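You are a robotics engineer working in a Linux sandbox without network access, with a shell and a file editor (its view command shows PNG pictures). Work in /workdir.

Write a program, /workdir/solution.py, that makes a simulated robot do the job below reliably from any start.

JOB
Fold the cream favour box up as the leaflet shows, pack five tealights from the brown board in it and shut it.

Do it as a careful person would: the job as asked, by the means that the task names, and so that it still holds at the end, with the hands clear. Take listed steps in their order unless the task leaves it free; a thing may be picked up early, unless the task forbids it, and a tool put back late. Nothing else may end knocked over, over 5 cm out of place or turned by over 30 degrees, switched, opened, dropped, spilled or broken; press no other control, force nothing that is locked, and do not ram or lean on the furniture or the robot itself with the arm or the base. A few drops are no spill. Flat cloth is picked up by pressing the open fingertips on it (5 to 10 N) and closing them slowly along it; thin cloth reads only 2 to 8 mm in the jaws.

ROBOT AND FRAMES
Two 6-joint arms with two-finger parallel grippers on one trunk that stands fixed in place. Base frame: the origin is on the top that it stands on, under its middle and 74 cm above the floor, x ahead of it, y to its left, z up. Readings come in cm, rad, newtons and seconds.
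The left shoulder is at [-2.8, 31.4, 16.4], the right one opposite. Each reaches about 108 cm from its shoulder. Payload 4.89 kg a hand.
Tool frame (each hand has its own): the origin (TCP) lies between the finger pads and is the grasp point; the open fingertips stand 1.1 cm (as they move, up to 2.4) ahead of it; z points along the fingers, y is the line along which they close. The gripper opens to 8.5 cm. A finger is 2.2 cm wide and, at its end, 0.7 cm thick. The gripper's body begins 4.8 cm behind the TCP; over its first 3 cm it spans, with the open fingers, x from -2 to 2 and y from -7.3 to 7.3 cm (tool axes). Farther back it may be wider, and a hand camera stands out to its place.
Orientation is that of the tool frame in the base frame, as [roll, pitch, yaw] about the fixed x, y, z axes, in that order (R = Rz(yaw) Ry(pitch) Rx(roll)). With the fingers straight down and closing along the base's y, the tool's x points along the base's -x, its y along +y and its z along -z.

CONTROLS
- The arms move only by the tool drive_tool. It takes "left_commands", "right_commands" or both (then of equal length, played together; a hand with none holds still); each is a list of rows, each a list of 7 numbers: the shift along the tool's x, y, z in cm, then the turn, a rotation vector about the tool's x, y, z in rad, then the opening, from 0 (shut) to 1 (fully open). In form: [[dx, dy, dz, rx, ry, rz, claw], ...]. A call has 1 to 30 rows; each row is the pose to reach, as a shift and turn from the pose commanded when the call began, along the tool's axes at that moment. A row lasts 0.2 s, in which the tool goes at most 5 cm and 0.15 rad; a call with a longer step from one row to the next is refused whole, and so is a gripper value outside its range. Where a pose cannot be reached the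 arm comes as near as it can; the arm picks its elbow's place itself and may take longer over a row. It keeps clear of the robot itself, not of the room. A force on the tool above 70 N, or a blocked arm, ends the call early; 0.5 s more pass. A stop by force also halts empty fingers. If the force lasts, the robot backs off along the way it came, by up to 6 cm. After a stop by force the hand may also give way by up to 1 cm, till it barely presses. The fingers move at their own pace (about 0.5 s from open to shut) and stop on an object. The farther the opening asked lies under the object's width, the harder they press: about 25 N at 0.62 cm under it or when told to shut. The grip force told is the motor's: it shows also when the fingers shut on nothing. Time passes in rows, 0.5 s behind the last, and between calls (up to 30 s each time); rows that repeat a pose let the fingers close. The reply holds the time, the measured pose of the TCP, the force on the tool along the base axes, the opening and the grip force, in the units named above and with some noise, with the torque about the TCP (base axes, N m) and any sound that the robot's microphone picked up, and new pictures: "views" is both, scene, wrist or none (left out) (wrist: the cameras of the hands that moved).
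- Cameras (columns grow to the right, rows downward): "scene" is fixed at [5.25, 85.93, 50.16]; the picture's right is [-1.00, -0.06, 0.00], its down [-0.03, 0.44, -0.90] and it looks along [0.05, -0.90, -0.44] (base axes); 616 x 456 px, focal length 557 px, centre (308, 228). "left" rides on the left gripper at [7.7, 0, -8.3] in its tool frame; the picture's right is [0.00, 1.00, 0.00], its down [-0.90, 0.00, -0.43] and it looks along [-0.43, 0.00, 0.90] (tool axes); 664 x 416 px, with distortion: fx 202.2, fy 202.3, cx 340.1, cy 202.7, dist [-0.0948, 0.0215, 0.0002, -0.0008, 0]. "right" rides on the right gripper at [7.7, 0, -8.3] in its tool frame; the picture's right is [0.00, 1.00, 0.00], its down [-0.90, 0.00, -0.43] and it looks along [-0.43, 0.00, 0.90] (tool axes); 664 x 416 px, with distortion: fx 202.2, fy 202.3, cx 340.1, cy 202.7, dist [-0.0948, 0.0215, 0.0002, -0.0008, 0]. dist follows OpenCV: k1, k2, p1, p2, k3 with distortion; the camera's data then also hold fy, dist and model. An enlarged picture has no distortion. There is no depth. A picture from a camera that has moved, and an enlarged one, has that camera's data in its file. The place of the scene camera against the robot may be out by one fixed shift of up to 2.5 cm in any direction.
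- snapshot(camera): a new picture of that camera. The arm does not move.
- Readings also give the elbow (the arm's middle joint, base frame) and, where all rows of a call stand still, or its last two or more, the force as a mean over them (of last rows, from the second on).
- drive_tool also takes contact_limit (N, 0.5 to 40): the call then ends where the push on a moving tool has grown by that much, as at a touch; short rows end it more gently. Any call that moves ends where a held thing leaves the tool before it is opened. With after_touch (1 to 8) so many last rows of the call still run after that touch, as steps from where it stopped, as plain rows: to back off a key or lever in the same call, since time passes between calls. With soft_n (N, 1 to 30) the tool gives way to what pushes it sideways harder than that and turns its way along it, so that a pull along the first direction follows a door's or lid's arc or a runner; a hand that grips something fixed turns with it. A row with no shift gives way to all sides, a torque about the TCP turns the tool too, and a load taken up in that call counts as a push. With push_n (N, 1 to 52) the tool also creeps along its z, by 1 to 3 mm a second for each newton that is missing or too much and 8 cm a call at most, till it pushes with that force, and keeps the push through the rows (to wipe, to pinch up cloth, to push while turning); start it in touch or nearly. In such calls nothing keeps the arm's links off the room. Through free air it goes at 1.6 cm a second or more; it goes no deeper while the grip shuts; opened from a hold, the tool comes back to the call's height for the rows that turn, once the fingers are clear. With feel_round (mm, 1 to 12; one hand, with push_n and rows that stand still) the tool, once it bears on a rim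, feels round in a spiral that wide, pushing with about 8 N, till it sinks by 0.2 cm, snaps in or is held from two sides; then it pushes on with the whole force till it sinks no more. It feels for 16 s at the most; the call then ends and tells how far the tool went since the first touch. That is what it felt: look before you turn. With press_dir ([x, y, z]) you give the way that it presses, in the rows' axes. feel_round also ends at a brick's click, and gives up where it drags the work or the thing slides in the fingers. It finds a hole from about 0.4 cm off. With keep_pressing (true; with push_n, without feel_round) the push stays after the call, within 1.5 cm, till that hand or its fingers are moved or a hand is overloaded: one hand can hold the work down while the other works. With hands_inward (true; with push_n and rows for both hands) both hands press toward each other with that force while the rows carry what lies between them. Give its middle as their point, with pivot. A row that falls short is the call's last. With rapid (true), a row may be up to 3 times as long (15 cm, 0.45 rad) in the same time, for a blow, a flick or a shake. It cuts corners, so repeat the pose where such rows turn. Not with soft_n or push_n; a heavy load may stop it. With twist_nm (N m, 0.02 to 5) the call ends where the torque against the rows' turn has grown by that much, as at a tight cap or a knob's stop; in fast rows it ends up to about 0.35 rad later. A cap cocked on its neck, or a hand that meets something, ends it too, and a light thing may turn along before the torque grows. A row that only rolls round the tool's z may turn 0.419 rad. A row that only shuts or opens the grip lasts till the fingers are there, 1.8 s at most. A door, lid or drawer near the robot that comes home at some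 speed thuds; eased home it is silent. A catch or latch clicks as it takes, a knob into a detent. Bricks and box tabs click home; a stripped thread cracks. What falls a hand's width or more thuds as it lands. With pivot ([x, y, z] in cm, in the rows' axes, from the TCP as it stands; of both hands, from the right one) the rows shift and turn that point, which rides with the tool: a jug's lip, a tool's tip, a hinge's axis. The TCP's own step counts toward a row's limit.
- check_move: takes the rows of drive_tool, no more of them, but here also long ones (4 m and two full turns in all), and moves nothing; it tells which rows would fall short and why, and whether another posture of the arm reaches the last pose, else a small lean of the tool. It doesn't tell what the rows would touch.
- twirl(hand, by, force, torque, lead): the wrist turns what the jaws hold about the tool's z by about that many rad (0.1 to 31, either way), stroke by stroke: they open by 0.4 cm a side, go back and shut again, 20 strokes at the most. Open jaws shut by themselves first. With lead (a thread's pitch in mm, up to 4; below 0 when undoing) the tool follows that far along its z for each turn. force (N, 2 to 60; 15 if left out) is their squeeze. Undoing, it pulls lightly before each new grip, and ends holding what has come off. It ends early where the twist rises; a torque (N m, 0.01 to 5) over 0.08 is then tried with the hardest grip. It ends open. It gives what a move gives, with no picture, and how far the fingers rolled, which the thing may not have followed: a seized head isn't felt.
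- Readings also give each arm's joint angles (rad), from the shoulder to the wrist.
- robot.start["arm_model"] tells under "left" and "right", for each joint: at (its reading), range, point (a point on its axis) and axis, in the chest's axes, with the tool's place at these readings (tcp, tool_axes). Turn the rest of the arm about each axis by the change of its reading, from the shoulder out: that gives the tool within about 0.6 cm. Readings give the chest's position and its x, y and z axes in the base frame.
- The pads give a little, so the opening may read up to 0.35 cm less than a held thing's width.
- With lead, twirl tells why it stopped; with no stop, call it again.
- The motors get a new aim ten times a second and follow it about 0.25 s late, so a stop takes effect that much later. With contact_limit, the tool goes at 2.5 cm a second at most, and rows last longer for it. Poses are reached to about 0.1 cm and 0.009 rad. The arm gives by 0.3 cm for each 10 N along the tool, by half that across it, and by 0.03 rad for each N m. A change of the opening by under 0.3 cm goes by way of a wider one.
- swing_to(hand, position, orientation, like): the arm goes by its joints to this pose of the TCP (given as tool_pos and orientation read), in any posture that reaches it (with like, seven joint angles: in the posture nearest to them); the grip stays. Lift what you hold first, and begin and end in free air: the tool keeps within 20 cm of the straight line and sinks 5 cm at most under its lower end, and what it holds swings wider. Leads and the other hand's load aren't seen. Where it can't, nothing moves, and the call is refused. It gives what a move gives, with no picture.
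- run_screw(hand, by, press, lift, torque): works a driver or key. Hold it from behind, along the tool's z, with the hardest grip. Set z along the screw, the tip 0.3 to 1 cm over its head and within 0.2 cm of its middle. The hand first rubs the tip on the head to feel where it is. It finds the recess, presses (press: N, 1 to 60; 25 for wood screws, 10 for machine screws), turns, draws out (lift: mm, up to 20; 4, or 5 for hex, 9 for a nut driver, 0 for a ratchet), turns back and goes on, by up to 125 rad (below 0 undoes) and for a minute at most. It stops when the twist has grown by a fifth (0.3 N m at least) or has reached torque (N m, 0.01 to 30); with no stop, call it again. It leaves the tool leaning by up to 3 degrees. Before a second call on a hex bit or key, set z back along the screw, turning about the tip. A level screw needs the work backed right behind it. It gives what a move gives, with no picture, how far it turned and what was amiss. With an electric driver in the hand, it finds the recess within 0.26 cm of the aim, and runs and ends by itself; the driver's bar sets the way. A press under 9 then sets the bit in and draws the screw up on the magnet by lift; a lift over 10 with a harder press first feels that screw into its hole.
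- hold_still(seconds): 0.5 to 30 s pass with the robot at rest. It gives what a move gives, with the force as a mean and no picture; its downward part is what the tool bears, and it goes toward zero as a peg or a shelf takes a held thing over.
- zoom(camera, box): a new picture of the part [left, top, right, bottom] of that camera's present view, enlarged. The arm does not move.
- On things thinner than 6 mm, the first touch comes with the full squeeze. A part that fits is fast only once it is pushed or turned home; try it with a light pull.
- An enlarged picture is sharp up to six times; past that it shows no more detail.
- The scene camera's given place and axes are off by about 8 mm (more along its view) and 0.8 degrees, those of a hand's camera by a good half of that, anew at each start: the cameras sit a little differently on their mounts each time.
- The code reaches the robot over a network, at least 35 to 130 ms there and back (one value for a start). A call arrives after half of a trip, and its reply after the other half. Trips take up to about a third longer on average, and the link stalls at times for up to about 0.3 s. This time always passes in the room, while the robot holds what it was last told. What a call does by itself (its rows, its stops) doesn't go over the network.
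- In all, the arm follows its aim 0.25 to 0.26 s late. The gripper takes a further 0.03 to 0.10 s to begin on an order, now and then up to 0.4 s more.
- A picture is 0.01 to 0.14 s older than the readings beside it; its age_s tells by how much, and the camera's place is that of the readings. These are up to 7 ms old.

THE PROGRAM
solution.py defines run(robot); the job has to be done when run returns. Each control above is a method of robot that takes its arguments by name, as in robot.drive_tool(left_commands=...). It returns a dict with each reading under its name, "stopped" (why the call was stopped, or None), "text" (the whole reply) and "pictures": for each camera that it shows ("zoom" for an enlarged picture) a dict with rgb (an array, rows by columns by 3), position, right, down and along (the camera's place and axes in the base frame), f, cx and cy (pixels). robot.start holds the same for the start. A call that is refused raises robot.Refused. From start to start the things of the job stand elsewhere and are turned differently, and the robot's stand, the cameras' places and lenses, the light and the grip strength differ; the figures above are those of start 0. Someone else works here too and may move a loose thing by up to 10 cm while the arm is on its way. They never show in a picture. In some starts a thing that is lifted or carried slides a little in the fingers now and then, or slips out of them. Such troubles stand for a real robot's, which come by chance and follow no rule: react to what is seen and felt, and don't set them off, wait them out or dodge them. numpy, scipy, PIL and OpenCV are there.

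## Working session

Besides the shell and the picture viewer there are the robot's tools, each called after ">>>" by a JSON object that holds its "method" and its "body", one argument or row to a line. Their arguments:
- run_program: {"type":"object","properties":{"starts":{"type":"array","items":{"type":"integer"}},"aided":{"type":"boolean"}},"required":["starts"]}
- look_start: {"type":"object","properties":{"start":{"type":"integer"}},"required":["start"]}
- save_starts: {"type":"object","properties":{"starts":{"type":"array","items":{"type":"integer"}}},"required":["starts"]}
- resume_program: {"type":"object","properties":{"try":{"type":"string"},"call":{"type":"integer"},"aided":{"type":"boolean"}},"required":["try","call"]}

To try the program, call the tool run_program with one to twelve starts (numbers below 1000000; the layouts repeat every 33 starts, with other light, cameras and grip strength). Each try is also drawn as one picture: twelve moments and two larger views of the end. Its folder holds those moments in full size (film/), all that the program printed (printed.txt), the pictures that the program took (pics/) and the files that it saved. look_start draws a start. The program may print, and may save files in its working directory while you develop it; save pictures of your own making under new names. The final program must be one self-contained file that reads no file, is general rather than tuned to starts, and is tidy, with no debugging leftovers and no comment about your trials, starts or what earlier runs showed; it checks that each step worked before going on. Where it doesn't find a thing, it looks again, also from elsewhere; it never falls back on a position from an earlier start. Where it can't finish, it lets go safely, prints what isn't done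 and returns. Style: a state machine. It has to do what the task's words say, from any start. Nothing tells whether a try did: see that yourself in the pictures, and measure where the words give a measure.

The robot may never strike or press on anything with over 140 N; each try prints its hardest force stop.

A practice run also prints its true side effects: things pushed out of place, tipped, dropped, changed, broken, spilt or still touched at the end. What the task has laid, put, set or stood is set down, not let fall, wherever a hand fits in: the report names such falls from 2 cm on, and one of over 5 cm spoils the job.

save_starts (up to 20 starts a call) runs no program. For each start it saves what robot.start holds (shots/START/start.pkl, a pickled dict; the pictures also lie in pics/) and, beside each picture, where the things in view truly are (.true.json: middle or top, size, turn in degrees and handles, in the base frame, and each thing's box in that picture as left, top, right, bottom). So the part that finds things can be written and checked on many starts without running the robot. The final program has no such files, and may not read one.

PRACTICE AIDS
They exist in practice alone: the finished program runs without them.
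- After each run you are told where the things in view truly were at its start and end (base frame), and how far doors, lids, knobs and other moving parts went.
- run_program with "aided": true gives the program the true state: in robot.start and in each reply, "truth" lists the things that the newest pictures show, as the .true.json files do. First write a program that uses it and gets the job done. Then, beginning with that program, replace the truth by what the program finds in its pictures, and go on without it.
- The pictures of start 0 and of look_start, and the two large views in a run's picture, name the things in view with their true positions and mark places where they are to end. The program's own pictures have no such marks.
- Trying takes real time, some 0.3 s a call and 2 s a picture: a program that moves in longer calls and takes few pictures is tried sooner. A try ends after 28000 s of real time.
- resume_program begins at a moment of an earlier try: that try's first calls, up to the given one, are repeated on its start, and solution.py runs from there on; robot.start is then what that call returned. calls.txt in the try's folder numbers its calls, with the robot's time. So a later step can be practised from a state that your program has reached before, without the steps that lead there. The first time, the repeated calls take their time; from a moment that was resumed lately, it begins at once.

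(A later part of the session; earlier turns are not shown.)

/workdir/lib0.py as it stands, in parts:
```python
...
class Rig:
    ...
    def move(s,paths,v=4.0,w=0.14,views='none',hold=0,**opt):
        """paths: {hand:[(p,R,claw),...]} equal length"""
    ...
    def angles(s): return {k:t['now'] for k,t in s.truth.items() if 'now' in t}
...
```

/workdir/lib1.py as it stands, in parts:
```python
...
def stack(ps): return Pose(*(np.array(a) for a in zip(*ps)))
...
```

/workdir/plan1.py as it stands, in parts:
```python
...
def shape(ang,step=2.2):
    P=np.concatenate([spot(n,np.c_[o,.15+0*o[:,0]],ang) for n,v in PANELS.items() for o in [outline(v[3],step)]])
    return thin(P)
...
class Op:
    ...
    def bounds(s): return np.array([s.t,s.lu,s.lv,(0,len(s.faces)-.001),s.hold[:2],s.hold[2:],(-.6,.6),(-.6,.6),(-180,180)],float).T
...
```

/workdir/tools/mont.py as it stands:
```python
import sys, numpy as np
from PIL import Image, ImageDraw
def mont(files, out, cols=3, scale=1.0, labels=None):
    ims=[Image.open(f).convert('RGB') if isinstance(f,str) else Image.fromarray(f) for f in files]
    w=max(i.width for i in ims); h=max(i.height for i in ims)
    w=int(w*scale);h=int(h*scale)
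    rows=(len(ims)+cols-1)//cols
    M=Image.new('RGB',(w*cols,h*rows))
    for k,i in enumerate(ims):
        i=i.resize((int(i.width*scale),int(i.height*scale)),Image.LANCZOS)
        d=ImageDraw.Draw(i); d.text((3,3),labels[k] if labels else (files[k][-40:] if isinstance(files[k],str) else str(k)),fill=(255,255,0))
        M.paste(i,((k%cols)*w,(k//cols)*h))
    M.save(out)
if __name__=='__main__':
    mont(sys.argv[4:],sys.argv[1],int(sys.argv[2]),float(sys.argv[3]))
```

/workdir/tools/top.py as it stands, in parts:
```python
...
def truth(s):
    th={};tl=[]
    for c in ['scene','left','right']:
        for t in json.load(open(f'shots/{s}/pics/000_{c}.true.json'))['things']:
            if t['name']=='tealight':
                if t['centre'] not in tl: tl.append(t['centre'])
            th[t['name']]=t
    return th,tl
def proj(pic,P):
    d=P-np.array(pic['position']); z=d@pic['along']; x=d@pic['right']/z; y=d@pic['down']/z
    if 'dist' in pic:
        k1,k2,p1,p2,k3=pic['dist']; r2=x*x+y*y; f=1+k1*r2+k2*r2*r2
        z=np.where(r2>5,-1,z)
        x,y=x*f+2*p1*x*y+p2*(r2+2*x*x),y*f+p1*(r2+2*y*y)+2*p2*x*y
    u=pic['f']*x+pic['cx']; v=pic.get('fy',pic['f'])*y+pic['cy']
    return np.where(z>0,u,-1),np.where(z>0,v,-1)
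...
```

```bash
cd /workdir; python - <<'E'
import pickle,numpy as np,os
for s in sorted(map(int,os.listdir('shots'))):
    if s<33: continue
    d=pickle.load(open(f'shots/{s}/start.pkl','rb')); print(s,s%33,*np.round(d['left_tool_pos']).astype(int),'|',*np.round(d['right_tool_pos']).astype(int),'|',*np.round(d['left_orientation'],1),*np.round(d['right_orientation'],1),'|',*np.round(d['chest position'],1))
E
```

```text
33 0 39 -4 31 | 25 -64 31 | 3.1 0.0 -3.1 -3.1 0.0 -3.1 | 0.0 0.0 16.4
34 1 56 3 27 | 50 -46 34 | -3.1 0.0 3.1 3.1 0.0 3.1 | 0.0 0.0 16.4
35 2 55 9 30 | 59 -36 29 | -3.1 0.0 -3.1 -3.1 0.0 3.1 | 0.0 -0.0 16.4
36 3 47 1 29 | 52 -59 30 | -3.1 0.0 3.1 -3.1 0.0 -3.1 | 0.0 -0.0 16.4
37 4 39 -1 26 | 42 -45 25 | -3.1 0.0 -3.1 3.1 0.0 3.1 | 0.0 0.0 16.4
38 5 56 21 28 | 51 -22 33 | -3.1 0.0 3.1 3.1 0.0 3.1 | 0.0 0.0 16.4
39 6 55 -10 25 | 45 -50 34 | -3.1 0.0 -3.1 -3.1 0.0 -3.1 | 0.0 0.0 16.4
40 7 59 19 26 | 49 -26 25 | 3.1 0.0 -3.1 -3.1 0.0 3.1 | 0.0 -0.0 16.4
41 8 47 2 29 | 42 -52 28 | -3.1 0.0 3.1 -3.1 0.0 3.1 | -0.0 0.0 16.4
42 9 47 -2 32 | 54 -60 25 | 3.1 0.0 3.1 -3.1 0.0 3.1 | 0.0 -0.0 16.4
43 10 39 -5 25 | 48 -50 24 | 3.1 0.0 3.1 -3.1 0.0 -3.1 | -0.0 -0.0 16.4
44 11 47 -6 28 | 18 -95 37 | 3.1 0.0 -3.1 -3.1 0.0 3.1 | -0.0 0.0 16.4
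45 12 47 -6 26 | 41 -47 33 | -3.1 0.0 -3.1 3.1 0.0 3.1 | 0.0 0.0 16.4
46 13 38 -6 32 | 52 -61 32 | -3.1 0.0 -3.1 -3.1 0.0 -3.1 | 0.0 -0.0 16.4
47 14 48 50 24 | 47 9 25 | 3.1 0.0 -3.1 3.1 0.0 3.1 | 0.0 -0.0 16.4
48 15 55 12 28 | 57 -37 23 | -3.1 0.0 -3.1 -3.1 0.0 -3.1 | -0.0 0.0 16.4
49 16 36 43 29 | 47 2 26 | -3.1 0.0 3.1 3.1 0.0 3.1 | 0.0 0.0 16.4
50 17 51 24 29 | 53 -19 24 | 3.1 0.0 -3.1 3.1 0.0 3.1 | -0.0 0.0 16.4
51 18 47 8 25 | 44 -35 27 | -3.1 0.0 -3.1 3.1 0.0 -3.1 | 0.0 -0.0 16.4
52 19 47 51 26 | 47 -2 34 | -3.1 0.0 -3.1 -3.1 0.0 3.1 | -0.0 0.0 16.4
77 11 47 -1 28 | 47 -61 33 | 3.1 0.0 -3.1 3.1 0.0 3.1 | 0.0 -0.0 16.4
110 11 47 -6 28 | 52 -54 28 | -3.1 0.0 3.1 3.1 0.0 -3.1 | -0.0 0.0 16.4
143 11 47 -3 24 | 38 -53 26 | 3.1 0.0 -3.1 -3.1 0.0 -3.1 | -0.0 0.0 16.4
176 11 56 0 32 | 50 -58 32 | 3.1 0.0 3.1 -3.1 0.0 3.1 | 0.0 0.0 16.4
209 11 47 -6 27 | 46 -51 32 | 3.1 0.0 -3.1 -3.1 0.0 -3.1 | 0.0 0.0 16.4
1001 11 56 -1 34 | 47 -53 33 | -3.1 0.0 3.1 3.1 0.0 3.1 | -0.0 0.0 16.4
1002 12 55 -10 24 | 40 -46 34 | 3.1 0.0 -3.1 3.1 0.0 -3.1 | 0.0 -0.0 16.4
1003 13 47 -1 28 | 39 -55 25 | 3.1 0.0 3.1 -3.1 0.0 -3.1 | -0.0 -0.0 16.4
1004 14 32 46 25 | 38 6 28 | 3.1 0.0 -3.1 3.1 0.0 3.1 | -0.0 0.0 16.4
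1005 15 47 8 34 | 48 -29 27 | -3.1 0.0 -3.1 -3.1 0.0 -3.1 | -0.0 -0.0 16.4
1006 16 47 52 26 | 39 4 30 | -3.1 0.0 3.1 3.1 0.0 -3.1 | -0.0 0.0 16.4
1007 17 52 21 32 | 50 -24 30 | -3.1 0.0 -3.1 3.1 0.0 -3.1 | -0.0 -0.0 16.4
1008 18 47 4 27 | 53 -49 32 | -3.1 0.0 -3.1 3.1 0.0 -3.1 | -0.0 0.0 16.4
1009 19 42 49 34 | 47 2 25 | 3.1 0.0 3.1 3.1 0.0 -3.1 | 0.0 -0.0 16.4
1010 20 43 45 31 | 56 -5 26 | -3.1 0.0 3.1 3.1 0.0 3.1 | -0.0 0.0 16.4
1011 21 43 49 32 | 47 4 27 | 3.1 0.0 3.1 -3.1 0.0 3.1 | 0.0 0.0 16.4
1012 22 39 -4 34 | 40 -48 30 | -3.1 0.0 -3.1 -3.1 0.0 -3.1 | 0.0 0.0 16.4
1013 23 56 3 32 | 53 -51 25 | -3.1 0.0 3.1 -3.1 0.0 3.1 | -0.0 0.0 16.4
1014 24 47 -3 31 | 54 -50 24 | -3.1 0.0 3.1 3.1 0.0 3.1 | -0.0 -0.0 16.4
1015 25 47 2 27 | 44 -43 28 | -3.1 0.0 3.1 -3.1 0.0 -3.1 | -0.0 0.0 16.4
```

```bash
cd /workdir; python - <<'E'
import pickle,numpy as np,cv2,sys
sys.path.insert(0,'tools')
from top import proj
from mont import mont
ims=[]
for s in range(33):
    d=pickle.load(open(f'shots/{s}/start.pkl','rb')); S=1.3
    xs=80-np.arange(int(130*S))/S; ys=100-np.arange(int(200*S))/S
    P=np.stack(np.broadcast_arrays(xs[:,None],ys[None,:],0.),-1); im=np.zeros((len(xs),len(ys),3),np.uint8)
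    for c in ('scene','left','right'):
        pic=d['pictures'][c]; u,v=proj(pic,P); m=(u>0)&(v>0)&(u<pic['rgb'].shape[1]-1)&(v<(456 if c=='scene' else 240))
        if c!='scene': m&=(ys[None,:]*(1 if c=='left' else -1)>40)
        im[m]=cv2.remap(pic['rgb'],u.astype('f'),v.astype('f'),1)[m]
    for y in (62,-62): im[::4,int((100-y)*S)]=(255,0,0)
    for y in (42,-42): cv2.circle(im,(int((100-y)*S),int(74*S)),int(7.5*S),(255,255,0))
    ims.append(im)
mont(ims,'tmp/m1.png',6,1,[str(s) for s in range(33)])
E
```

```text
(no output)
```

View /workdir/tmp/m1.png

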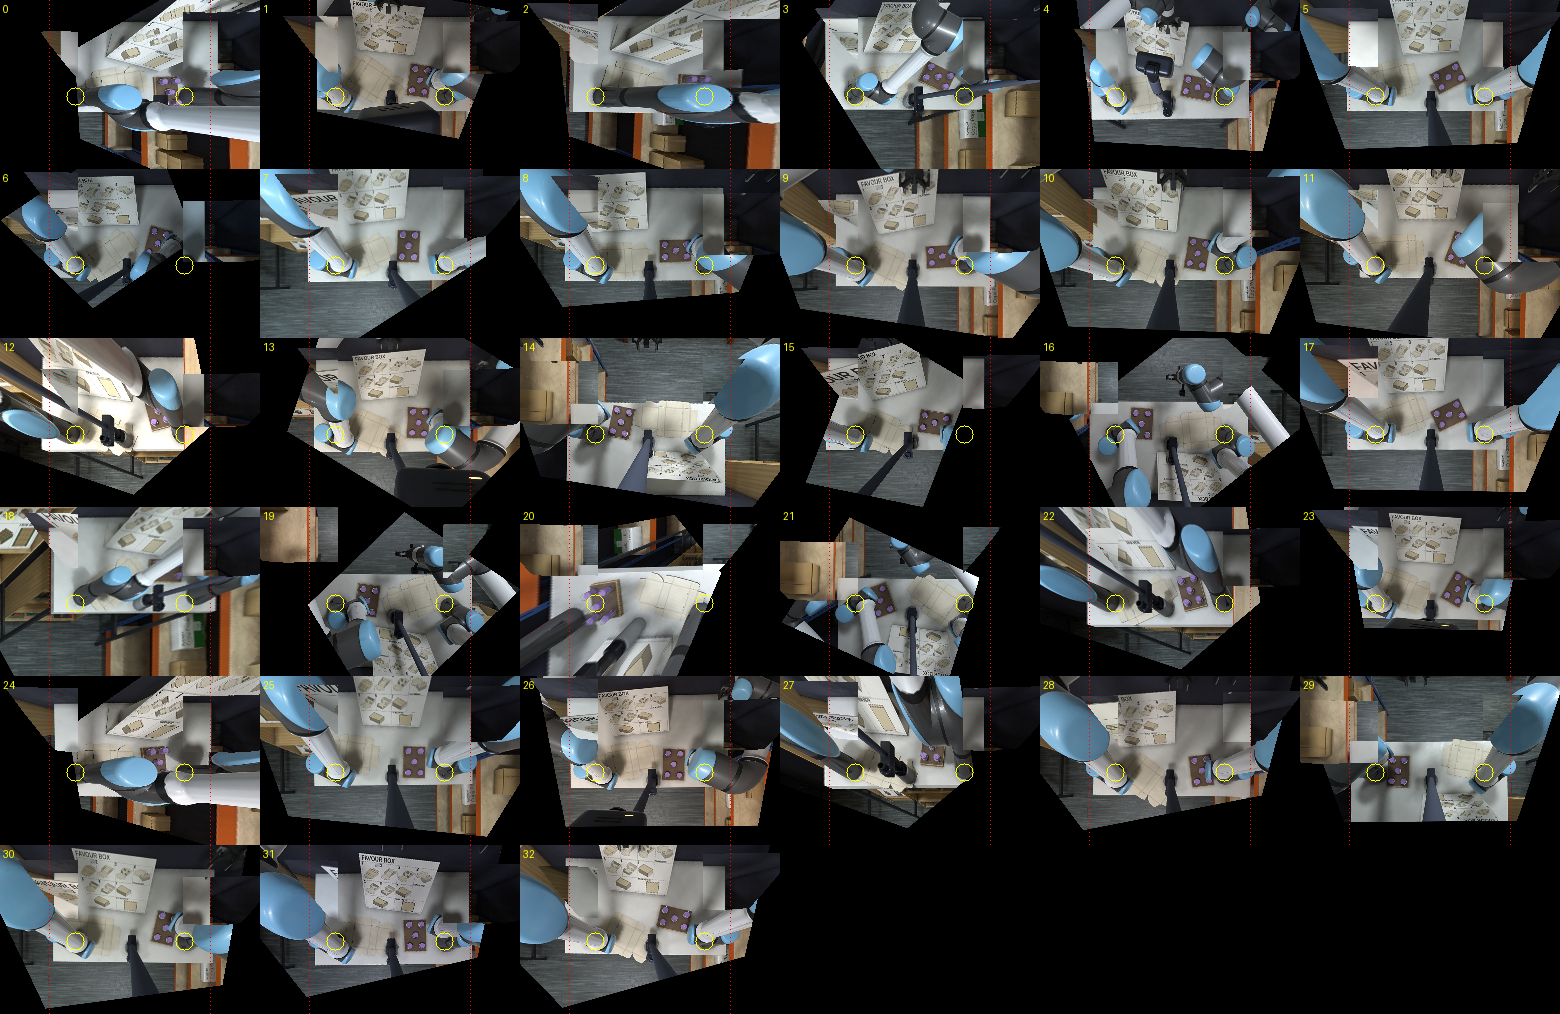

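```bash
cd /workdir; cat > tmp/pack.py <<'E'
import numpy as np,sys
from scipy.optimize import minimize
np.set_printoptions(precision=2,suppress=True)
def terms(v,hold):
    P=v[:15].reshape(5,3); T=[]
    for i,(x,y,a) in enumerate(P):
        c=np.array([x,y]); u=np.array([np.cos(a),np.sin(a)]); t=np.array([-u[1],u[0]])
        T+=[8.0-2.1-abs(x),y-2.1+5.0,6.16-2.1-y]
        for s in (1,-1):
            for k in (1,-1):
                q=c+s*5.15*u+k*.9*t; T+=[8.5-abs(q[0]),q[1]+5.86,max(6.16-q[1],2.8-abs(q[0]))]
        for x2,y2,_ in P[:i]:
            d=np.array([x2,y2])-c; T.append(np.linalg.norm(d)-4.2)
            L=np.maximum(np.abs([abs(d@u)-2.65,d@t])-[.55,1.1],0); T.append(np.linalg.norm(L)-2.1)
        if hold: T.append(np.linalg.norm(c-v[15:17])-2.1-1.5)
    if hold: T+=[v[16]+3.5,1.5-v[16],6.5-abs(v[15])]
    return np.array(T)
rng=np.random.default_rng(0)
for hold in (0,1):
    out=[]
    for k in range(120):
        v=np.r_[(rng.uniform(-1,1,(5,3))*[5,3,1.6]).ravel(),rng.uniform(-3,3,2),0]
        r=minimize(lambda v:-v[-1],v,method='SLSQP',constraints=dict(type='ineq',fun=lambda v:terms(v,hold)-v[-1]),options=dict(maxiter=60)); out.append((terms(r.x,hold).min(),r.x))
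    out.sort(key=lambda o:-o[0])
    for m,v in out[:3]: print(hold,round(m,2),(v[:15].reshape(5,3)*[1,1,57.3]).round(1).tolist(),v[15:17])
E
OMP_NUM_THREADS=1 timeout 500 python tmp/pack.py
```

```text
0 0.6 [[-1.3, 3.1, 79.2], [-5.3, 0.4, 109.9], [-1.3, -2.3, 24.2], [4.3, 3.5, -56.4], [3.4, -1.3, -39.9]] [-0.12 -1.61]
0 0.6 [[-5.3, 0.4, -109.9], [-1.3, -2.3, 18.6], [-1.0, 3.5, -10.7], [4.3, 3.5, -56.4], [3.4, -1.3, -39.9]] [-1.12 -2.52]
0 0.6 [[5.3, 0.4, 109.9], [1.6, 3.4, 13.2], [-4.3, 3.5, 56.4], [1.3, -2.3, -22.0], [-3.4, -1.3, -140.1]] [ 2.95 -2.87]
1 0.51 [[-2.1, 3.6, -5.3], [2.6, 3.6, -54.1], [0.7, -0.8, 14.6], [5.4, -0.2, -109.9], [-5.4, 0.1, -81.6]] [-2.74 -2.99]
1 0.48 [[-4.4, 3.6, -123.6], [1.8, -2.4, -5.2], [5.4, 0.5, -89.4], [-2.6, -0.7, 50.6], [1.7, 3.5, 14.5]] [-6.02 -3.02]
1 0.45 [[5.5, -0.3, -70.1], [-0.7, -0.5, -55.9], [-2.9, 3.6, 38.3], [2.9, 3.6, -0.0], [-5.5, -0.3, -70.1]] [ 2.44 -3.04]
```

```bash
mkdir -p /workdir/src; cd /workdir/src; cat > a_geom.py <<'E'
"""Fold the favour box as its leaflet shows, pack five tealights in it and shut it.

Lengths are in cm and angles in degrees, except joint angles. For every fold one hand presses the
card down while the other bends a panel well past its final angle, since creases spring back.
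"""
import re
from collections import namedtuple

import cv2
import numpy as np
from scipy import ndimage, optimize
from scipy.spatial.transform import Rotation

X, Y, Z = np.eye(3)
Pose = namedtuple('Pose', 'p R w')  # TCP position, tool axes, opening


class Trouble(Exception):
    """A step cannot go on as planned."""


# ---------------------------------------------------------------- geometry

def norm(v):
    return np.linalg.norm(v, axis=-1)


def unit(v):
    v = np.asarray(v, float)
    return v / np.maximum(norm(v), 1e-9)[..., None]


def sind(a):
    return np.sin(np.radians(a))


def cosd(a):
    return np.cos(np.radians(a))


def rot(axis, angle):
    return Rotation.from_rotvec(unit(axis) * np.radians(angle)).as_matrix()


def rot_z(angle):
    c, s = cosd(angle), sind(angle)
    o = 0 * c
    return np.stack([np.stack(row, -1) for row in ((c, -s, o), (s, c, o), (o, o, o + 1))], -2)


def turn_between(a, b):
    return Rotation.from_matrix(a.T @ b).as_rotvec()


def frame(z, y):
    """Tool axes with the fingers along z, closing as nearly along y as they can."""
    z = unit(z)
    y = unit(y - z * (y * z).sum(-1, keepdims=True))
    return np.stack([np.cross(y, z), y, z], -1)


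def apply(R, p):
    return (R @ np.asarray(p, float)[..., None])[..., 0]


def vec(*parts):
    return np.stack(np.broadcast_arrays(*parts), -1).astype(float)


def chain(a, b, n):
    return [a + (b - a) * t for t in np.linspace(0, 1, n)]


def rect(x0, x1, y0, y1):
    return [(x0, y0), (x1, y0), (x1, y1), (x0, y1)]


def to_world(place, points):
    """Points (n, 3) of a thing that stands at place = (x, y, yaw), or at each of many places."""
    place = np.asarray(place, float)
    return points @ np.swapaxes(rot_z(place[..., 2]), -1, -2) + (place * [1, 1, 0])[..., None, :]


def to_local(place, points):
    place = np.asarray(place, float)
    return (points - (place * [1, 1, 0])[..., None, :]) @ rot_z(place[..., 2])


def pose_at(place, pose):
    place = np.asarray(place, float)
    turn = rot_z(place[..., 2])
    return Pose(apply(turn, pose.p) + place * [1, 1, 0], turn @ pose.R, pose.w)


def shifted(pose, step):
    return pose._replace(p=pose.p + step)


def gaps(a, ra, b, rb):
    """Smallest distance between two sets of spheres."""
    a, b = a.astype('f'), b.astype('f')
    d = a @ np.swapaxes(-2 * b, -1, -2)
    d += (a * a).sum(-1)[..., :, None]
    d += (b * b).sum(-1)[..., None, :]
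    np.sqrt(np.abs(d, out=d), out=d)
    d -= np.add.outer(ra + np.zeros(a.shape[-2]), rb + np.zeros(b.shape[-2])).astype('f')
    return d.reshape(*d.shape[:-2], -1).min(-1)


def least(*values):
    return np.minimum.reduce(np.broadcast_arrays(*values))


def search(score, low, high, enough, rng, first=1200, rounds=14):
    """Evolutionary search in a box. score(candidates, floor) may skip what falls under floor."""
    low, high = np.array(low, float), np.array(high, float)
    new = rng.uniform(low, high, (first, len(low)))
    best, values = new[:0], np.zeros(0)
    for i in range(rounds):
        values = np.r_[values, score(new, values[-1] if i else -15)]
        order = np.argsort(-values)[:40]
        best, values = np.r_[best, new][order], values[order]
        if values[0] > enough:
            break
        steps = rng.normal(size=(400, len(low))) * (rng.random((400, len(low))) < .4)
        new = np.clip(best[rng.integers(0, 40, 400)] + steps * (high - low) * .15 * .85 ** i, low, high)
    return values[0], best[0]


# ---------------------------------------------------------------- the robot's shape
# The left arm (side -1) mirrors the right one (side 1). An arm is a string of spheres:
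# foot, shoulder, upper arm, elbow, forearm, wrist, gripper, camera and fingers.

FOOT = np.array([6, -42, 16.4])
JOINT_LOW = np.array([-2.91, -1.6, .09, -1.1, -2.91, -3.])
JOINT_HIGH = np.array([2.91, 1.9, 2.81, 4.71, 2.91, 3.])
RADII = np.repeat([10.4, 8.3, 5.5, 8.2, 7, 5.2, 4.6, 6.4, 4.6, 4.4, 3.8, 4.6, 4.1, 2.7, 1.2, 2, 1.2],
                  [4, 4, 7, 5, 3, 1, 3, 4, 2, 2, 1, 2, 3, 1, 1, 4, 4])
UPPER, ELBOW, WRIST, HAND, TIPS = 8, 17, 29, 36, 47
MAST = np.array(chain(vec(0, 0, 10), vec(-17, 0, 80), 24) + chain(vec(-10, 0, 10), vec(6, 0, 10), 7)
                + [vec(0, 0, 4), vec(-17, 0, 82)])
MAST_RADII = np.repeat([3.2, 2.7, 4.8, 10], [24, 7, 1, 1])
TIP_CORNERS = np.array([[x, y, 0] for x in (1.1, -1.1) for y in (.65, -.65)])
STIFFNESS = 30  # N per cm


def tip_length(width):
    """How far the fingertips stand ahead of the TCP at this opening."""
    return 2.4 - 5.715 * (.995 - np.sqrt(1 - ((np.asarray(width) / 2 - .577) / 5.715) ** 2))


def tip_at(point, R, width):
    return Pose(point - tip_length(width) * R[..., 2], R, width)


def inverse(side, pose):
    """Joint angles for a pose, and whether they are usable."""
    mirror = np.array([1, side, 1.])
    z, x = pose.R[..., 2] * mirror, pose.R[..., 0] * mirror
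    centre = pose.p * mirror - 24.2 * z - FOOT
    radius = norm(centre[..., :2])
    q1 = np.arctan2(centre[..., 1], centre[..., 0]) - np.arcsin(np.minimum(13.4 / radius, 1))
    out = vec(np.cos(q1), np.sin(q1), 0)
    across = np.cross(Z, out)
    q5 = np.arccos(np.clip((z * across).sum(-1), -1, 1))
    link = unit(np.cross(z, across))
    pitch = np.arctan2(-link[..., 2], (link * out).sum(-1))
    wrist = centre - 10 * link
    u, h = (wrist * out).sum(-1), wrist[..., 2]
    bend = (u * u + h * h - 42.5 ** 2 - 39.2 ** 2) / (2 * 42.5 * 39.2)
    q3 = np.arccos(np.clip(bend, -1, 1))
    q2 = np.arctan2(u, h) - np.arctan2(39.2 * np.sin(q3), 42.5 + 39.2 * np.cos(q3))
    q4 = (q2 + q3 - pitch + 1.335) % (2 * np.pi) - 1.335
    q6 = np.arctan2((np.cross(-link, x) * z).sum(-1), (-link * x).sum(-1))
    q = vec(q1, q2, q3, q4, q5, q6)
    return q, (radius > 14) & (abs(bend) < .97) & joints_usable(q)


def joints_usable(q, slack=0.):
    return (q > JOINT_LOW - slack).all(-1) & (q < JOINT_HIGH + slack).all(-1) & (np.sin(q[..., 4]) > .3 - slack)


def forward(side, q, width=0.):
    """The tool's pose and the arm's spheres at these joint angles."""
    q1, q2, q3, q4, q5, q6 = (q[..., i, None] for i in range(6))
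    out = np.cos(q1) * X + np.sin(q1) * Y
    n = np.cross(Z, out)
    upper = np.sin(q2) * out + np.cos(q2) * Z
    fore = np.sin(q2 + q3) * out + np.cos(q2 + q3) * Z
    pitch = q2 + q3 - q4
    link = np.cos(pitch) * out - np.sin(pitch) * Z
    z = n * np.cos(q5) - (np.sin(pitch) * out + np.cos(pitch) * Z) * np.sin(q5)
    x = -link * np.cos(q6) - np.cross(z, link) * np.sin(q6)
    y = np.cross(z, x)
    foot = FOOT + 0 * out
    shoulder, elbow = foot + 13.8 * n, foot + .7 * n + 42.5 * upper
    wrist1 = elbow + 39.2 * fore
    wrist2 = wrist1 + 12.7 * n
    wrist3 = wrist2 + 10 * link
    tcp = wrist3 + 24.2 * z
    w = np.asarray(width, float)[..., None]
    tip = tcp + tip_length(w) * z
    spheres = (chain(foot - 10 * Z, foot + 2 * Z, 4) + chain(shoulder - 10 * n, shoulder + 2 * n, 4)
               + chain(shoulder + 4 * upper, shoulder + 40 * upper, 9) + chain(elbow + 2 * n, elbow + 14 * n, 3)
               + chain(elbow + fore, elbow + 36 * fore, 9) + chain(wrist1 - 2 * n, wrist1 + 12 * n, 4)
               + chain(wrist2 + 3 * link, wrist2 + 11 * link, 3) + chain(wrist3 - 2 * z, wrist3 + 15.5 * z, 5)
               + [tcp + 8.2 * x - 9.4 * z, tcp + 5.5 * x - 12 * z]
               + [tip + s * (w / 2 + 1.1) * y - 5.2 * z for s in (1, -1)]
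               + [tcp + s * (w / 4 + 3.2) * y - 7.2 * z for s in (1, -1)]
               + [tip + s * (w / 2 + .3) * y - h * z for s in (1, -1) for h in (1.2, 3)])
    mirror = np.array([1, side, 1.])
    x, z = x * mirror, z * mirror
    return Pose(tcp * mirror, np.stack([x, np.cross(z, x), z], -1), width), np.stack(spheres, -2) * mirror


def arm_gap(a, b):
    return np.minimum(gaps(a[..., ELBOW:, :], RADII[ELBOW:], b, RADII),
                      gaps(a[..., :ELBOW, :], RADII[:ELBOW], b[..., ELBOW:, :], RADII[ELBOW:]))


# ---------------------------------------------------------------- the box's shape
# Box frame: origin in the middle of the base, y toward the lid. A state maps panels to fold angles.

CARD = .3
Panel = namedtuple('Panel', 'parent hinge out length outline')
PANELS = {
    'base': Panel(None, 0 * X, X, 0, rect(-8.66, 8.66, -6.69, 6.66)),
    'front wall': Panel('base', -6.69 * Y, -Y, 5.29, rect(-8.66, 8.66, -11.98, -6.69)),
    'wall top': Panel('front wall', -11.98 * Y, -Y, .68, rect(-8.66, 8.66, -12.66, -11.98)),
    'inner wall': Panel('wall top', -12.66 * Y, -Y, 5.24, rect(-8.3, 8.3, -17.9, -12.66)),
    'back wall': Panel('base', 6.66 * Y, Y, 5.28, rect(-8.66, 8.66, 6.66, 11.94)),
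    'lid': Panel('back wall', 11.94 * Y, Y, 12.46, rect(-8.18, 8.18, 11.94, 24.25)),
    'flap': Panel('lid', 24.25 * Y, Y, 4.45, [(-8.1, 24.25), (8.1, 24.25), (7, 28.7), (-7, 28.7)]),
}
for sx, hand in ((-1, 'left'), (1, 'right')):
    PANELS[hand + ' side'] = Panel('base', sx * 8.66 * X, sx * X, 5.26, rect(sx * 8.66, sx * 13.92, -6.31, 6.31))
    PANELS[hand + ' wing'] = Panel('lid', sx * 8.18 * X, sx * X, 4., [
        (sx * x, y) for x, y in ((8.18, 12.5), (10.6, 14.5), (12.2, 18), (12.2, 22.5), (8.18, 23.8))])
    for sy, end in ((-1, 'front'), (1, 'back')):
        PANELS[f'{hand} {end} ear'] = Panel(hand + ' side', sy * 6.31 * Y, sy * Y, 5.9, [
            (sx * x, sy * y) for x, y in ((9, 6.31), (13.7, 6.31), (13.7, 10.7), (12.2, 12.2), (9, 12.2))])


def folded(name, points, state):
    """Where points of a panel of the flat blank come to lie."""
    points = np.array(points, float)
    while name != 'base':
        panel = PANELS[name]
        if state.get(name):
            hinge = panel.hinge + CARD / 2 * Z
            points = hinge + (points - hinge) @ rot(np.cross(panel.out, Z), state[name]).T
        name = panel.parent
    return points


def along(outline, step):
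    corners = np.array(outline, float)
    return np.concatenate([np.linspace(a, b, int(norm(b - a) / step) + 1, endpoint=False)
                           for a, b in zip(corners, np.roll(corners, -1, 0))])


def thinned(points):
    return points[np.unique(np.round(points / 1.5), axis=0, return_index=True)[1]]


def box_points(state):
    return thinned(np.concatenate([folded(name, vec(*along(panel.outline, 2.2).T, CARD / 2), state)
                                   for name, panel in PANELS.items()]))


def raised(points):
    return np.r_[points[points[:, 2] > 1.5], [-50 * Z]]


# ---------------------------------------------------------------- the room

BOARD = np.array([8.5, 12, .9])  # half width, half length, thickness
LEAFLET = np.array([21, 9.65, 26.5])  # half width, half depth, height
LIGHT_RADIUS, LIGHT_HEIGHT = 2.1, 2.


class Room:
    """Where things were last seen, and how much room that leaves."""

    def __init__(self):
        self.box = self.board = self.leaflet = None  # places (x, y, yaw)
        self.state = {}
        self.lights = np.zeros((0, 3))  # middles of the tealights outside the box
        self.table_edge = None

    def leaflet_gap(self, points, radii):
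        if self.leaflet is None:
            return (points[..., 2] - radii - LEAFLET[2]).min(-1)
        x, y, z = np.moveaxis(to_local(self.leaflet, points), -1, 0)
        slope = .551 * z - .834 * (y + LEAFLET[1]) - .5
        return (np.maximum.reduce([abs(x) - LEAFLET[0], abs(y) - LEAFLET[1], z - LEAFLET[2], slope]) - radii).min(-1)

    def arm_gap(self, spheres):
        """Room round an arm. It stays over the table; only an elbow on the box's side may overhang."""
        def part(first, last=None):
            return spheres[..., first:last, :], RADII[first:last]
        x, y, z = np.moveaxis(part(UPPER)[0], -1, 0)
        r = RADII[UPPER:]
        y = abs(y) if self.board is None else y * np.sign(self.board[1])
        gap = least(gaps(*part(32), *part(0, 14)), gaps(*part(WRIST, 31), *part(0, 4)) + 2,
                    gaps(*part(UPPER), MAST, MAST_RADII), (z - r)[..., :TIPS - UPPER].min(-1),
                    (least(60 - x, 34 + x, 61 - y, 78 + y) - r).min(-1), self.leaflet_gap(*part(WRIST)))
        return gap

    def light_gap(self, spheres, lights=None):
        lights = self.lights if lights is None else lights
        return gaps(spheres[..., HAND:, :], RADII[HAND:], np.r_[lights, [-50 * Z]], 1.5)

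    def box_gap(self, places, points):
        """Room round the box's points at each of these places. Flat card slides under the robot."""
        world, z = to_world(places, points), points[:, 2]
        beside = abs(to_local(self.board, world))[..., :2] - BOARD[:2]
        beside = norm(np.maximum(beside, 0)) + np.minimum(beside.max(-1), 0)
        feet = norm(np.abs(world[..., :2] * [0, 1]) + world[..., :2] * [1, 0] - [FOOT[0], -FOOT[1]])
        high = z > 6.5
        return least(self.leaflet_gap(world, 0), np.maximum(beside, z - 3).min(-1),
                     (norm(world[..., :2]) - 5 + 20 * (z < .8)).min(-1), (feet - 10.8 + 11 * (z < 2)).min(-1),
                     gaps(world[:, high], 0, MAST, MAST_RADII) if high.any() else 9,
                     gaps(world, 0, np.r_[self.lights, [-50 * Z]], LIGHT_RADIUS),
                     self.table_edge - 8 - places[:, 0], places[:, 0] - 3)


E
cat > b_rig.py <<'E'
# ---------------------------------------------------------------- moving

class Arm:
    def __init__(self, name, reply):
        self.name, self.side = name, 1 if name == 'right' else -1
        self.holding = False
        self.read(reply)
        self.aim = self.pose

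    def read(self, reply):
        def get(key):
            return np.array(reply[f'{self.name}_{key}'], float)
        axes = Rotation.from_euler('xyz', get('orientation')).as_matrix()
        self.pose = Pose(get('tool_pos'), axes, float(np.clip(get('gripper_width'), 0, 8.5)))
        self.force = get('ft_force')
        self.q = np.delete(get('joint angles'), 2)

    def spheres(self):
        return forward(self.side, self.q, self.pose.w)[1]


class Rig:
    """Both arms, moved along checked paths."""

    def __init__(self, robot, room):
        self.robot, self.room = robot, room
        self.arms = [Arm('left', robot.start), Arm('right', robot.start)]
        self.rng = np.random.default_rng(0)
        self.lost_hold = False

    def other(self, arm):
        return self.arms[arm is self.arms[0]]

    def call(self, name, **arguments):
        try:
            reply = getattr(self.robot, name)(**arguments)
        except self.robot.Refused as why:
            raise Trouble(f'{name} was refused: {why}')
        DEV.called(name, reply)  #DEV
        for arm in self.arms:
            if arm.name + '_tool_pos' in reply:
                arm.read(reply)
        return reply

    def play(self, paths, step=4., turn=.14, wait=0, **options):
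        """Move the arms through poses. A hand that holds the card down keeps pressing meanwhile.
        Returns whether a contact limit ended the move."""
        count = len(next(iter(paths.values())))
        paths = {**{arm: [arm.aim] * count for arm in self.arms if arm.holding}, **paths}
        rows = {arm: [arm.aim] for arm in paths}
        for i in range(count):
            legs = {arm: (rows[arm][-1], path[i], turn_between(rows[arm][-1].R, path[i].R))
                    for arm, path in paths.items()}
            n = int(max(max(norm(b.p - a.p) / step, norm(r) / turn) for a, b, r in legs.values()) + .999) or 1
            for arm, (a, b, r) in legs.items():
                rows[arm] += [Pose(a.p + (b.p - a.p) * t, a.R @ Rotation.from_rotvec(r * t).as_matrix(), b.w)
                              for t in np.arange(1, n + 1) / n]
        rows = {arm: poses[1:] + poses[-1:] * wait for arm, poses in rows.items()}
        while any(rows.values()):
            n = min(next((i for i, pose in enumerate(poses[:30]) if norm(turn_between(arm.aim.R, pose.R)) > 2.6),
                         min(30, len(poses))) for arm, poses in rows.items())
            commands = {arm.name + '_commands': [
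                [*map(float, arm.aim.R.T @ (p - arm.aim.p)), *map(float, turn_between(arm.aim.R, R)), float(w / 8.5)]
                for p, R, w in poses[:n]] for arm, poses in rows.items()}
            reply = self.call('drive_tool', views='none', **commands, **options)
            stopped = reply['stopped'] or ('out of reach' in reply['text'] and 'a pose was out of reach')
            if not stopped:
                for arm in rows:
                    arm.aim, rows[arm] = rows[arm][n - 1], rows[arm][n:]
                continue
            DEV.log('   stop:', stopped[:110], '|', DEV.extra(reply))  #DEV
            for arm in rows:
                if not arm.holding:
                    arm.aim = arm.pose._replace(w=arm.aim.w)
            if 'left the tool' in stopped:
                self.lost_hold = True
                done = int(re.search(r'row (\d+)', stopped)[1]) - 1
                return self.play({arm: poses[done:] for arm, poses in rows.items()}, 4.9, .149, **options)
            if 'contact_limit' in options and reply['stopped'] and 'blocked' not in stopped:
                return True
            for arm in rows:
                arm.aim = arm.pose._replace(w=arm.aim.w)
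            raise Trouble(stopped)
        return False

    def spheres_at(self, arm, poses):
        """The arm's spheres at these poses, and the room round each."""
        poses = Pose(*map(np.array, zip(*poses)))
        q, usable = inverse(arm.side, poses)
        spheres = forward(arm.side, q, poses.w)[1]
        return spheres, np.where(usable, self.room.arm_gap(spheres), -20)

    def route(self, arm, goal, width, margin):
        """Joint angles along a free way to goal, by two random trees; None if there is none."""
        start, others = arm.q, self.other(arm).spheres()
        box = np.zeros((1, 3)) if self.room.box is None else to_world(self.room.box, box_points(self.room.state))

        def line(a, b):
            return np.linspace(a, b, int(abs(a - b).max() / .04) + 2)

        def clearance(q):
            spheres = forward(arm.side, q, width + 0 * q[:, 0])[1]
            hand, radii = spheres[:, WRIST:], RADII[WRIST:]
            return least(self.room.arm_gap(spheres), arm_gap(spheres, others), (hand[..., 2] - radii).min(-1) - 6,
                         gaps(hand, radii, raised(box), 0))

        def free(q):
            need = least(margin, ends[0] - .3 + 4 * abs(q - start).max(1), ends[1] - .3 + 4 * abs(q - goal).max(1))
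            return (clearance(q) > need) & joints_usable(q, .04)

        def nearest(tree, q):
            return min(tree, key=lambda branch: abs(branch[-1] - q).sum())

        ends = clearance(np.array([start, goal]))
        trees, way = [[[start]], [[goal]]], [start, goal]
        if not free(line(start, goal)).all():
            for i in range(600):
                growing, facing = trees[i % 2], trees[1 - i % 2]
                q = growing[self.rng.integers(len(growing))][-1] + self.rng.normal(size=6) * [.4, .3, .3, .3, .2, .4]
                branch = nearest(growing, q)
                leg = line(branch[-1], q)
                reached = np.cumprod(free(leg)).sum()
                if reached < 3:
                    continue
                growing.append(branch + [leg[reached - 1]])
                meeting = nearest(facing, leg[reached - 1])
                if free(line(leg[reached - 1], meeting[-1])).all():
                    way = (growing[-1] + meeting[::-1])[::-1 if i % 2 else 1]
                    break
            else:
                return None
        legs, i = [], 0
        while i < len(way) - 1:
            j = next((j for j in range(len(way) - 1, i + 1, -1) if free(line(way[i], way[j])).all()), i + 1)
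            legs.append(line(way[i], way[j]))
            i = j
        return np.concatenate(legs)

    def travel(self, arm, goal, may_park=True):
        """Bring a hand through free air to a pose."""
        q, usable = inverse(arm.side, goal)
        if not usable:
            raise Trouble('a pose is out of reach')
        for margin in (3, 1.5):
            way = self.route(arm, q, max(goal.w, arm.pose.w), margin)
            if way is not None:
                break
        else:
            if not may_park or self.other(arm).holding:
                raise Trouble(f'no free way for the {arm.name} arm')
            self.park(self.other(arm), forward(arm.side, np.linspace(arm.q, q, 8), np.zeros(8))[1])
            return self.travel(arm, goal, False)
        p, R, _ = forward(arm.side, way)[0]
        rows = [0]
        for i in range(1, len(way) - 1):
            if norm(p[i + 1] - p[rows[-1]]) > 4.8 or norm(turn_between(R[rows[-1]], R[i + 1])) > .148:
                rows.append(i)
        self.play({arm: [Pose(p[i], R[i], goal.w) for i in rows[1:]] + [goal]}, 4.9, .149)

    def park(self, arm, others):
        """Take an arm up out of the way of these spheres of the other arm."""
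        q = np.array([[q1, -.12, bend, bend - .12, np.pi / 2, np.clip(arm.q[5], -1.5, 1.5)]
                      for q1 in (1.3, .9, .5, 0) for bend in (1.2, .7)])
        poses, spheres = forward(arm.side, q, np.zeros(len(q)))
        value = [min(arm_gap(others, s).min(), self.room.arm_gap(s) + 4, arm_gap(self.other(arm).spheres(), s) + 4, 9)
                 - .3 * abs(joints - arm.q).max() for s, joints in zip(spheres, q)]
        best = int(np.argmax(value))
        self.travel(arm, Pose(poses.p[best], poses.R[best], 0.), False)

    def make_way(self, arm, poses):
        """Park the other arm if it stands near these poses."""
        spheres, idle = self.spheres_at(arm, poses)[0], self.other(arm)
        if arm_gap(spheres, idle.spheres()).min() < 5:
            self.park(idle, spheres)


E
cat > d_plan.py <<'E'
# ---------------------------------------------------------------- planning the folds
# A Mark says where the working fingertip's leading corner is to be, in the box frame.

Mark = namedtuple('Mark', 'point state width normal roll', defaults=(0., None, 0.))
HOVER = 9


def hovering(mark):
    return mark._replace(point=np.r_[mark.point[:2], max(HOVER, mark.point[2] + 3)])


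class Fold:
    """A two-handed fold. A stance is a vector of what is left free: where along the edge the finger
    works, its lean outward and sideways, its roll; where the other hand presses, its lean and roll."""

    def __init__(self, out, marks, along=(0, 0), hold=(-6.5, 6.5, -4.5, 4.5), lean=(-10, -2),
                 rolls=(90, 270), offset=5., on_wall=False):
        self.out, self.across = out, np.cross(Z, out)
        self.marks, self.rolls, self.offset, self.on_wall = marks, np.array(rolls, float), offset, on_wall
        self.bounds = np.array([along, lean, (-25, 25), (0, len(rolls) - .001), hold[:2], hold[2:],
                                (-.6, .6), (-.6, -.2 if on_wall else .6), (-180, 180)], float).T
        shapes = [box_points(mark.state) for mark in marks]
        self.start, self.swept = shapes[0], thinned(np.concatenate(shapes))
        self.shapes = [raised(shape) for shape in shapes]

    def work(self, stance, mark):
        """The working hand's pose. As it rolls for a pinch, it also comes upright."""
        tilt = np.tan(np.radians(stance[..., 1:3])) * [1 - mark.roll / 90, 1]
        roll = self.rolls[stance[..., 3].astype(int)] + mark.roll * np.sign(stance[..., 3] - 2)
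        R = frame(-Z - tilt @ [self.out, self.across], rot_z(roll) @ self.out)
        corners = TIP_CORNERS @ np.swapaxes(R, -1, -2)
        if mark.normal is None:
            lead = np.take_along_axis(corners, (corners @ (self.out + Z)).argmin(-1)[..., None, None], -2)[..., 0, :]
            lead = lead - mark.width / 2 * R[..., 1] * np.sign(R[..., 1] @ self.out)[..., None]
        else:
            reach = (corners @ mark.normal).max(-1) + np.maximum(0, -2 * R[..., 2] @ mark.normal)
            lead = reach[..., None] * mark.normal
        return tip_at(mark.point - lead + stance[..., :1] * abs(self.across), R, mark.width)

    def hold(self, stance, height=0.):
        """The pressing hand's pose: on flat card, or on the outer edge of the front wall's top."""
        R = frame(-vec(stance[..., 6], stance[..., 7], 1), rot_z(stance[..., 8]) @ Y)
        corners = TIP_CORNERS @ np.swapaxes(R, -1, -2)
        y, z = stance[..., 5], CARD - corners[..., 2].min(-1)
        if self.on_wall:
            y, z = y - corners[..., 1].max(-1), 5.6 - corners[..., 2].min(-1) / 2
        return tip_at(vec(stance[..., 4], y, z + height), R, 0.)

    def clearance(self, room, side, places, stances, floor):
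        """The smallest gap that each stance leaves, less a little for leaning."""
        def arm(arm_side, rows, pose, shape, last):
            q, usable = inverse(arm_side, pose_at(places[rows], pose))
            spheres = forward(arm_side, q, pose.w + 0 * q[:, 0])[1]
            card = gaps(to_local(places[rows], spheres[:, HAND:last]), RADII[HAND:last], shape, 0)
            gap = least(room.arm_gap(spheres), room.light_gap(spheres), card + (1.2 if last is None else 2))
            return spheres, np.where(usable, gap, -20)

        lean = norm(stances[:, 6:8])
        cost = .15 * lean ** 2 + 1e-4 * stances[:, 2] ** 2
        line = (self.marks[0].point + stances[:, :1] * abs(self.across)) @ self.across
        rows = np.arange(len(places))
        holder, gap = arm(-side, rows, self.hold(stances), raised(self.swept), TIPS if self.on_wall else None)
        gap = least(gap, 2.5, 9 - 10 * lean, 2 + self.offset - abs(stances[:, 4:6] @ self.across[:2] - line))
        for mark, shape in zip(self.marks, self.shapes):
            rows = rows[gap[rows] - cost[rows] > floor]
            if len(rows):
                worker, free = arm(side, rows, self.work(stances[rows], mark), shape, TIPS)
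                gap[rows] = least(gap[rows], free, arm_gap(worker, holder[rows]))
        return gap - cost

    def plan(self, room, rng, shift_box):
        """The best (clearance, box place, stance, working side), with the box where it is or moved."""
        span = np.array([14, 16, 50.]) * shift_box
        here = room.box[None]
        now, swept = min(.5, room.box_gap(here, self.start)[0]), room.box_gap(here, self.swept)[0] + 1.5

        def score(side, trials, floor):
            places, stances = trials[:, :3], trials[:, 3:]
            if not shift_box:
                return np.minimum(swept, self.clearance(room, side, places, stances, floor))
            gap, cost = room.box_gap(places, self.swept) + 1, .02 * norm((places - here) * [1, 1, .25])
            rows = gap - cost > floor
            if rows.any():
                on_way = [room.box_gap(here + (places[rows] - here) * t, self.start) - now + 2.2 for t in (.33, .67)]
                gap[rows] = least(gap[rows], *on_way, self.clearance(room, side, places[rows], stances[rows], floor))
            return gap - cost

        found = []
        for side in (1, -1) if room.box[1] > 0 else (-1, 1):
            value, best = search(lambda trials, floor: score(side, trials, floor),
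                                 np.r_[room.box - span, self.bounds[0]], np.r_[room.box + span, self.bounds[1]],
                                 2.3, rng, *((3000, 22) if shift_box else (1200, 12)))
            found.append((value, best[:3], best[3:], side))
            if value > 2.2:
                break
        return max(found, key=lambda result: result[0])


class Edge:
    """Marks for a finger that works at the free edge of a panel. Under upright the edge rests against
    the finger's side, past upright the fingertip bears on the panel's outer face."""

    def __init__(self, name, state):
        self.name, self.state, self.panel = name, state, PANELS[name]

    def bent(self, angle, wall):
        if self.name == 'inner wall':
            return {**self.state, 'front wall': wall, 'wall top': angle * .55, 'inner wall': angle * .45}
        if self.name == 'lid':
            return {**self.state, 'back wall': wall, 'lid': angle}
        state = {**self.state, self.name: angle}
        if self.name.endswith('side') and angle > 135:
            state.update({ear: 2 * (135 - angle) for ear in PANELS if PANELS[ear].parent == self.name})
        return state

    def __call__(self, angle, wall=0., overlap=1.1, push=0.):
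        state, panel = self.bent(angle, wall), self.panel
        past = angle + wall > 90
        point = folded(self.name, panel.hinge + (panel.length - overlap * past) * panel.out, state)
        if not past:
            point[2] = max(point[2] - overlap, .1 if angle and overlap > .5 else -.1)
        return Mark(point - push * panel.out, state)


def flap_fold(name, state, top):
    edge, now = Edge(name, state), state.get(name, 0)
    marks = [edge(now, push=-1), edge(60), edge(110), edge(top), hovering(edge(now, push=-1)), hovering(edge(75, push=-1))]
    along = (19.3, 21.3) if name.endswith('wing') else (-5, 5)
    hold = (-6.5, 6.5, -4.5, 4.5) if name.endswith('side') else (-6, 6, 13.5, 22)
    return Fold(edge.panel.out, marks, along, hold)


def ear_mark(name, state, angle, back=0.):
    state = {**state, name: angle}
    point = 11.9 * PANELS[PANELS[name].parent].out + 10.7 * PANELS[name].out - back * Z
    outside, inside = folded(name, [point, point + Z], state)
    return Mark(outside, state, normal=inside - outside)


def ear_fold(name, state, top):
    first, last = ear_mark(name, state, state.get(name, 0), 1.5), ear_mark(name, state, 72, 1)
    marks = [first] + [ear_mark(name, state, angle) for angle in (10, 55, 100, top)] + [hovering(first), hovering(last)]
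    hold = (-6.5, 6.5, -4.5, 10) if 'front' in name else (-6.5, 6.5, -10, 4.5)
    return Fold(PANELS[PANELS[name].parent].out, marks, hold=hold, lean=(-20, 20), rolls=(0, 90, 180, 270), offset=30)


def pinch_mark(state, y, z, width):
    """The inner finger's pad at (y, z), the outer one beyond the front wall."""
    return Mark(vec(0, y + .65, z), {**state, 'front wall': 90, 'wall top': 90, 'inner wall': 45}, width, roll=90)


def front_fold(state):
    edge = Edge('inner wall', state)
    first = edge(state.get('wall top', 0) + state.get('inner wall', 0), state.get('front wall', 0), push=-1)
    marks = [first, edge(70), edge(70, 40), edge(70, 86), edge(90, 86)._replace(roll=45), pinch_mark(state, -2.6, 5.9, 6),
             pinch_mark(state, -5.8, 1.8, 1), hovering(first), hovering(pinch_mark(state, -5, 0, 3))]
    return Fold(-Y, marks, (-2, 2), (-6.5, 6.5, 1.5, 5), (-8, -1), (90, 270, 90, 270), 6)


def lid_fold(state):
    edge = Edge('lid', state)
    first = edge(state.get('lid', 0), state.get('back wall', 0), push=-1)
    marks = [first, edge(60), edge(60, 35), edge(60, 70), edge(80, 80), edge(90, 90), hovering(first), hovering(edge(90, 90))]
    return Fold(Y, marks, (-5.5, 5.5), (-7.5, 7.5, -6.3, -6.3), offset=11, on_wall=True)


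E
cat > z_dev.py <<'E'
import pickle, time
np.set_printoptions(precision=2, suppress=True, linewidth=200)
class Dev:
    def __init__(s): s.f=open('log.txt','a'); s.n=0; s.truth={}; s.seen={}; s.tl=[]; s.t=0; s.k=0; s.last={}
    def log(s,*a): print(*a,file=s.f,flush=True)
    def extra(s,r):
        keys=('head pan','stops so far','time','left_','right_','chest','left joints','right joints','stopped in row')
        return ' | '.join(l for l in r['text'].split('\n') if not l.startswith(keys))[:200]
    def called(s,name,r):
        s.n+=1; s.t=r.get('time',s.t); s.text=r['text']
        if name=='drive_tool' and not r['stopped'] and s.extra(r): s.log('   note:',s.extra(r))
        if r.get('truth') is not None and r.get('pictures'):
            s.seen={t['name'].replace('cream favour ','').replace('box ','').replace('lid wing','wing').replace('lid flap','flap').replace('tuck flap','flap'):t for t in r['truth']}; s.truth.update(s.seen)
            s.tl=[t for t in r['truth'] if t['name']=='tealight']
    def ang(s): return {k:t['now'] for k,t in s.seen.items() if 'now' in t}
    def place(s,n): t=s.truth[n]; return np.array([*t['centre'][:2],t['yaw']],float)
    def changes(s):
        a=s.ang(); c={k:v for k,v in a.items() if abs(v-s.last.get(k,0))>1.5}; s.last.update(c); return ' '.join(f'{k}={v}' for k,v in c.items())
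    def keep(s,tag,reply,rig,**more):
        s.k+=1; pickle.dump(dict(tag=tag,pictures=reply['pictures'],truth=s.truth,seen=list(s.seen),tl=s.tl,q=[a.q for a in rig.arms],poses=[tuple(a.pose) for a in rig.arms],**more),open(f'v{s.k:03d}.pkl','wb'))
DEV=Dev()
E
cd ..; python - <<'E'
import json,glob
n=set()
for f in glob.glob('shots/*/pics/*.true.json'):
    for t in json.load(open(f))['things']: n.add(t['name'])
print(n)
E
grep -h -o "stopped.*contact.*" runs/*/printed.txt runs/*/log.txt | sort | uniq | head -5; grep -h "lost\|left the tool" runs/*/printed.txt | head -3
```

```text
{'tealight', 'cream favour box left front ear', 'brown board', 'cream favour box front wall', 'cream favour box wall top', 'cream favour box left side', 'cream favour box inner wall', 'cream favour box', 'cream favour box right front ear', 'cream favour box back wall', 'large taped parcel', 'cream favour box inside', 'cream favour box right lid wing', 'cream favour box lid', 'cream favour box right side', 'cream favour box lid flap', 'cream favour box left back ear', 'cream favour box right back ear', 'box leaflet', 'cream favour box left lid wing'}
  stopped: stopped in row 4 (right hand): the held thing left the tool; the comma
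  stopped: stopped in row 8 (right hand): the held thing left the tool; the comma
  stopped: stopped in row 3 (right hand): the held thing left the tool; the comma
```

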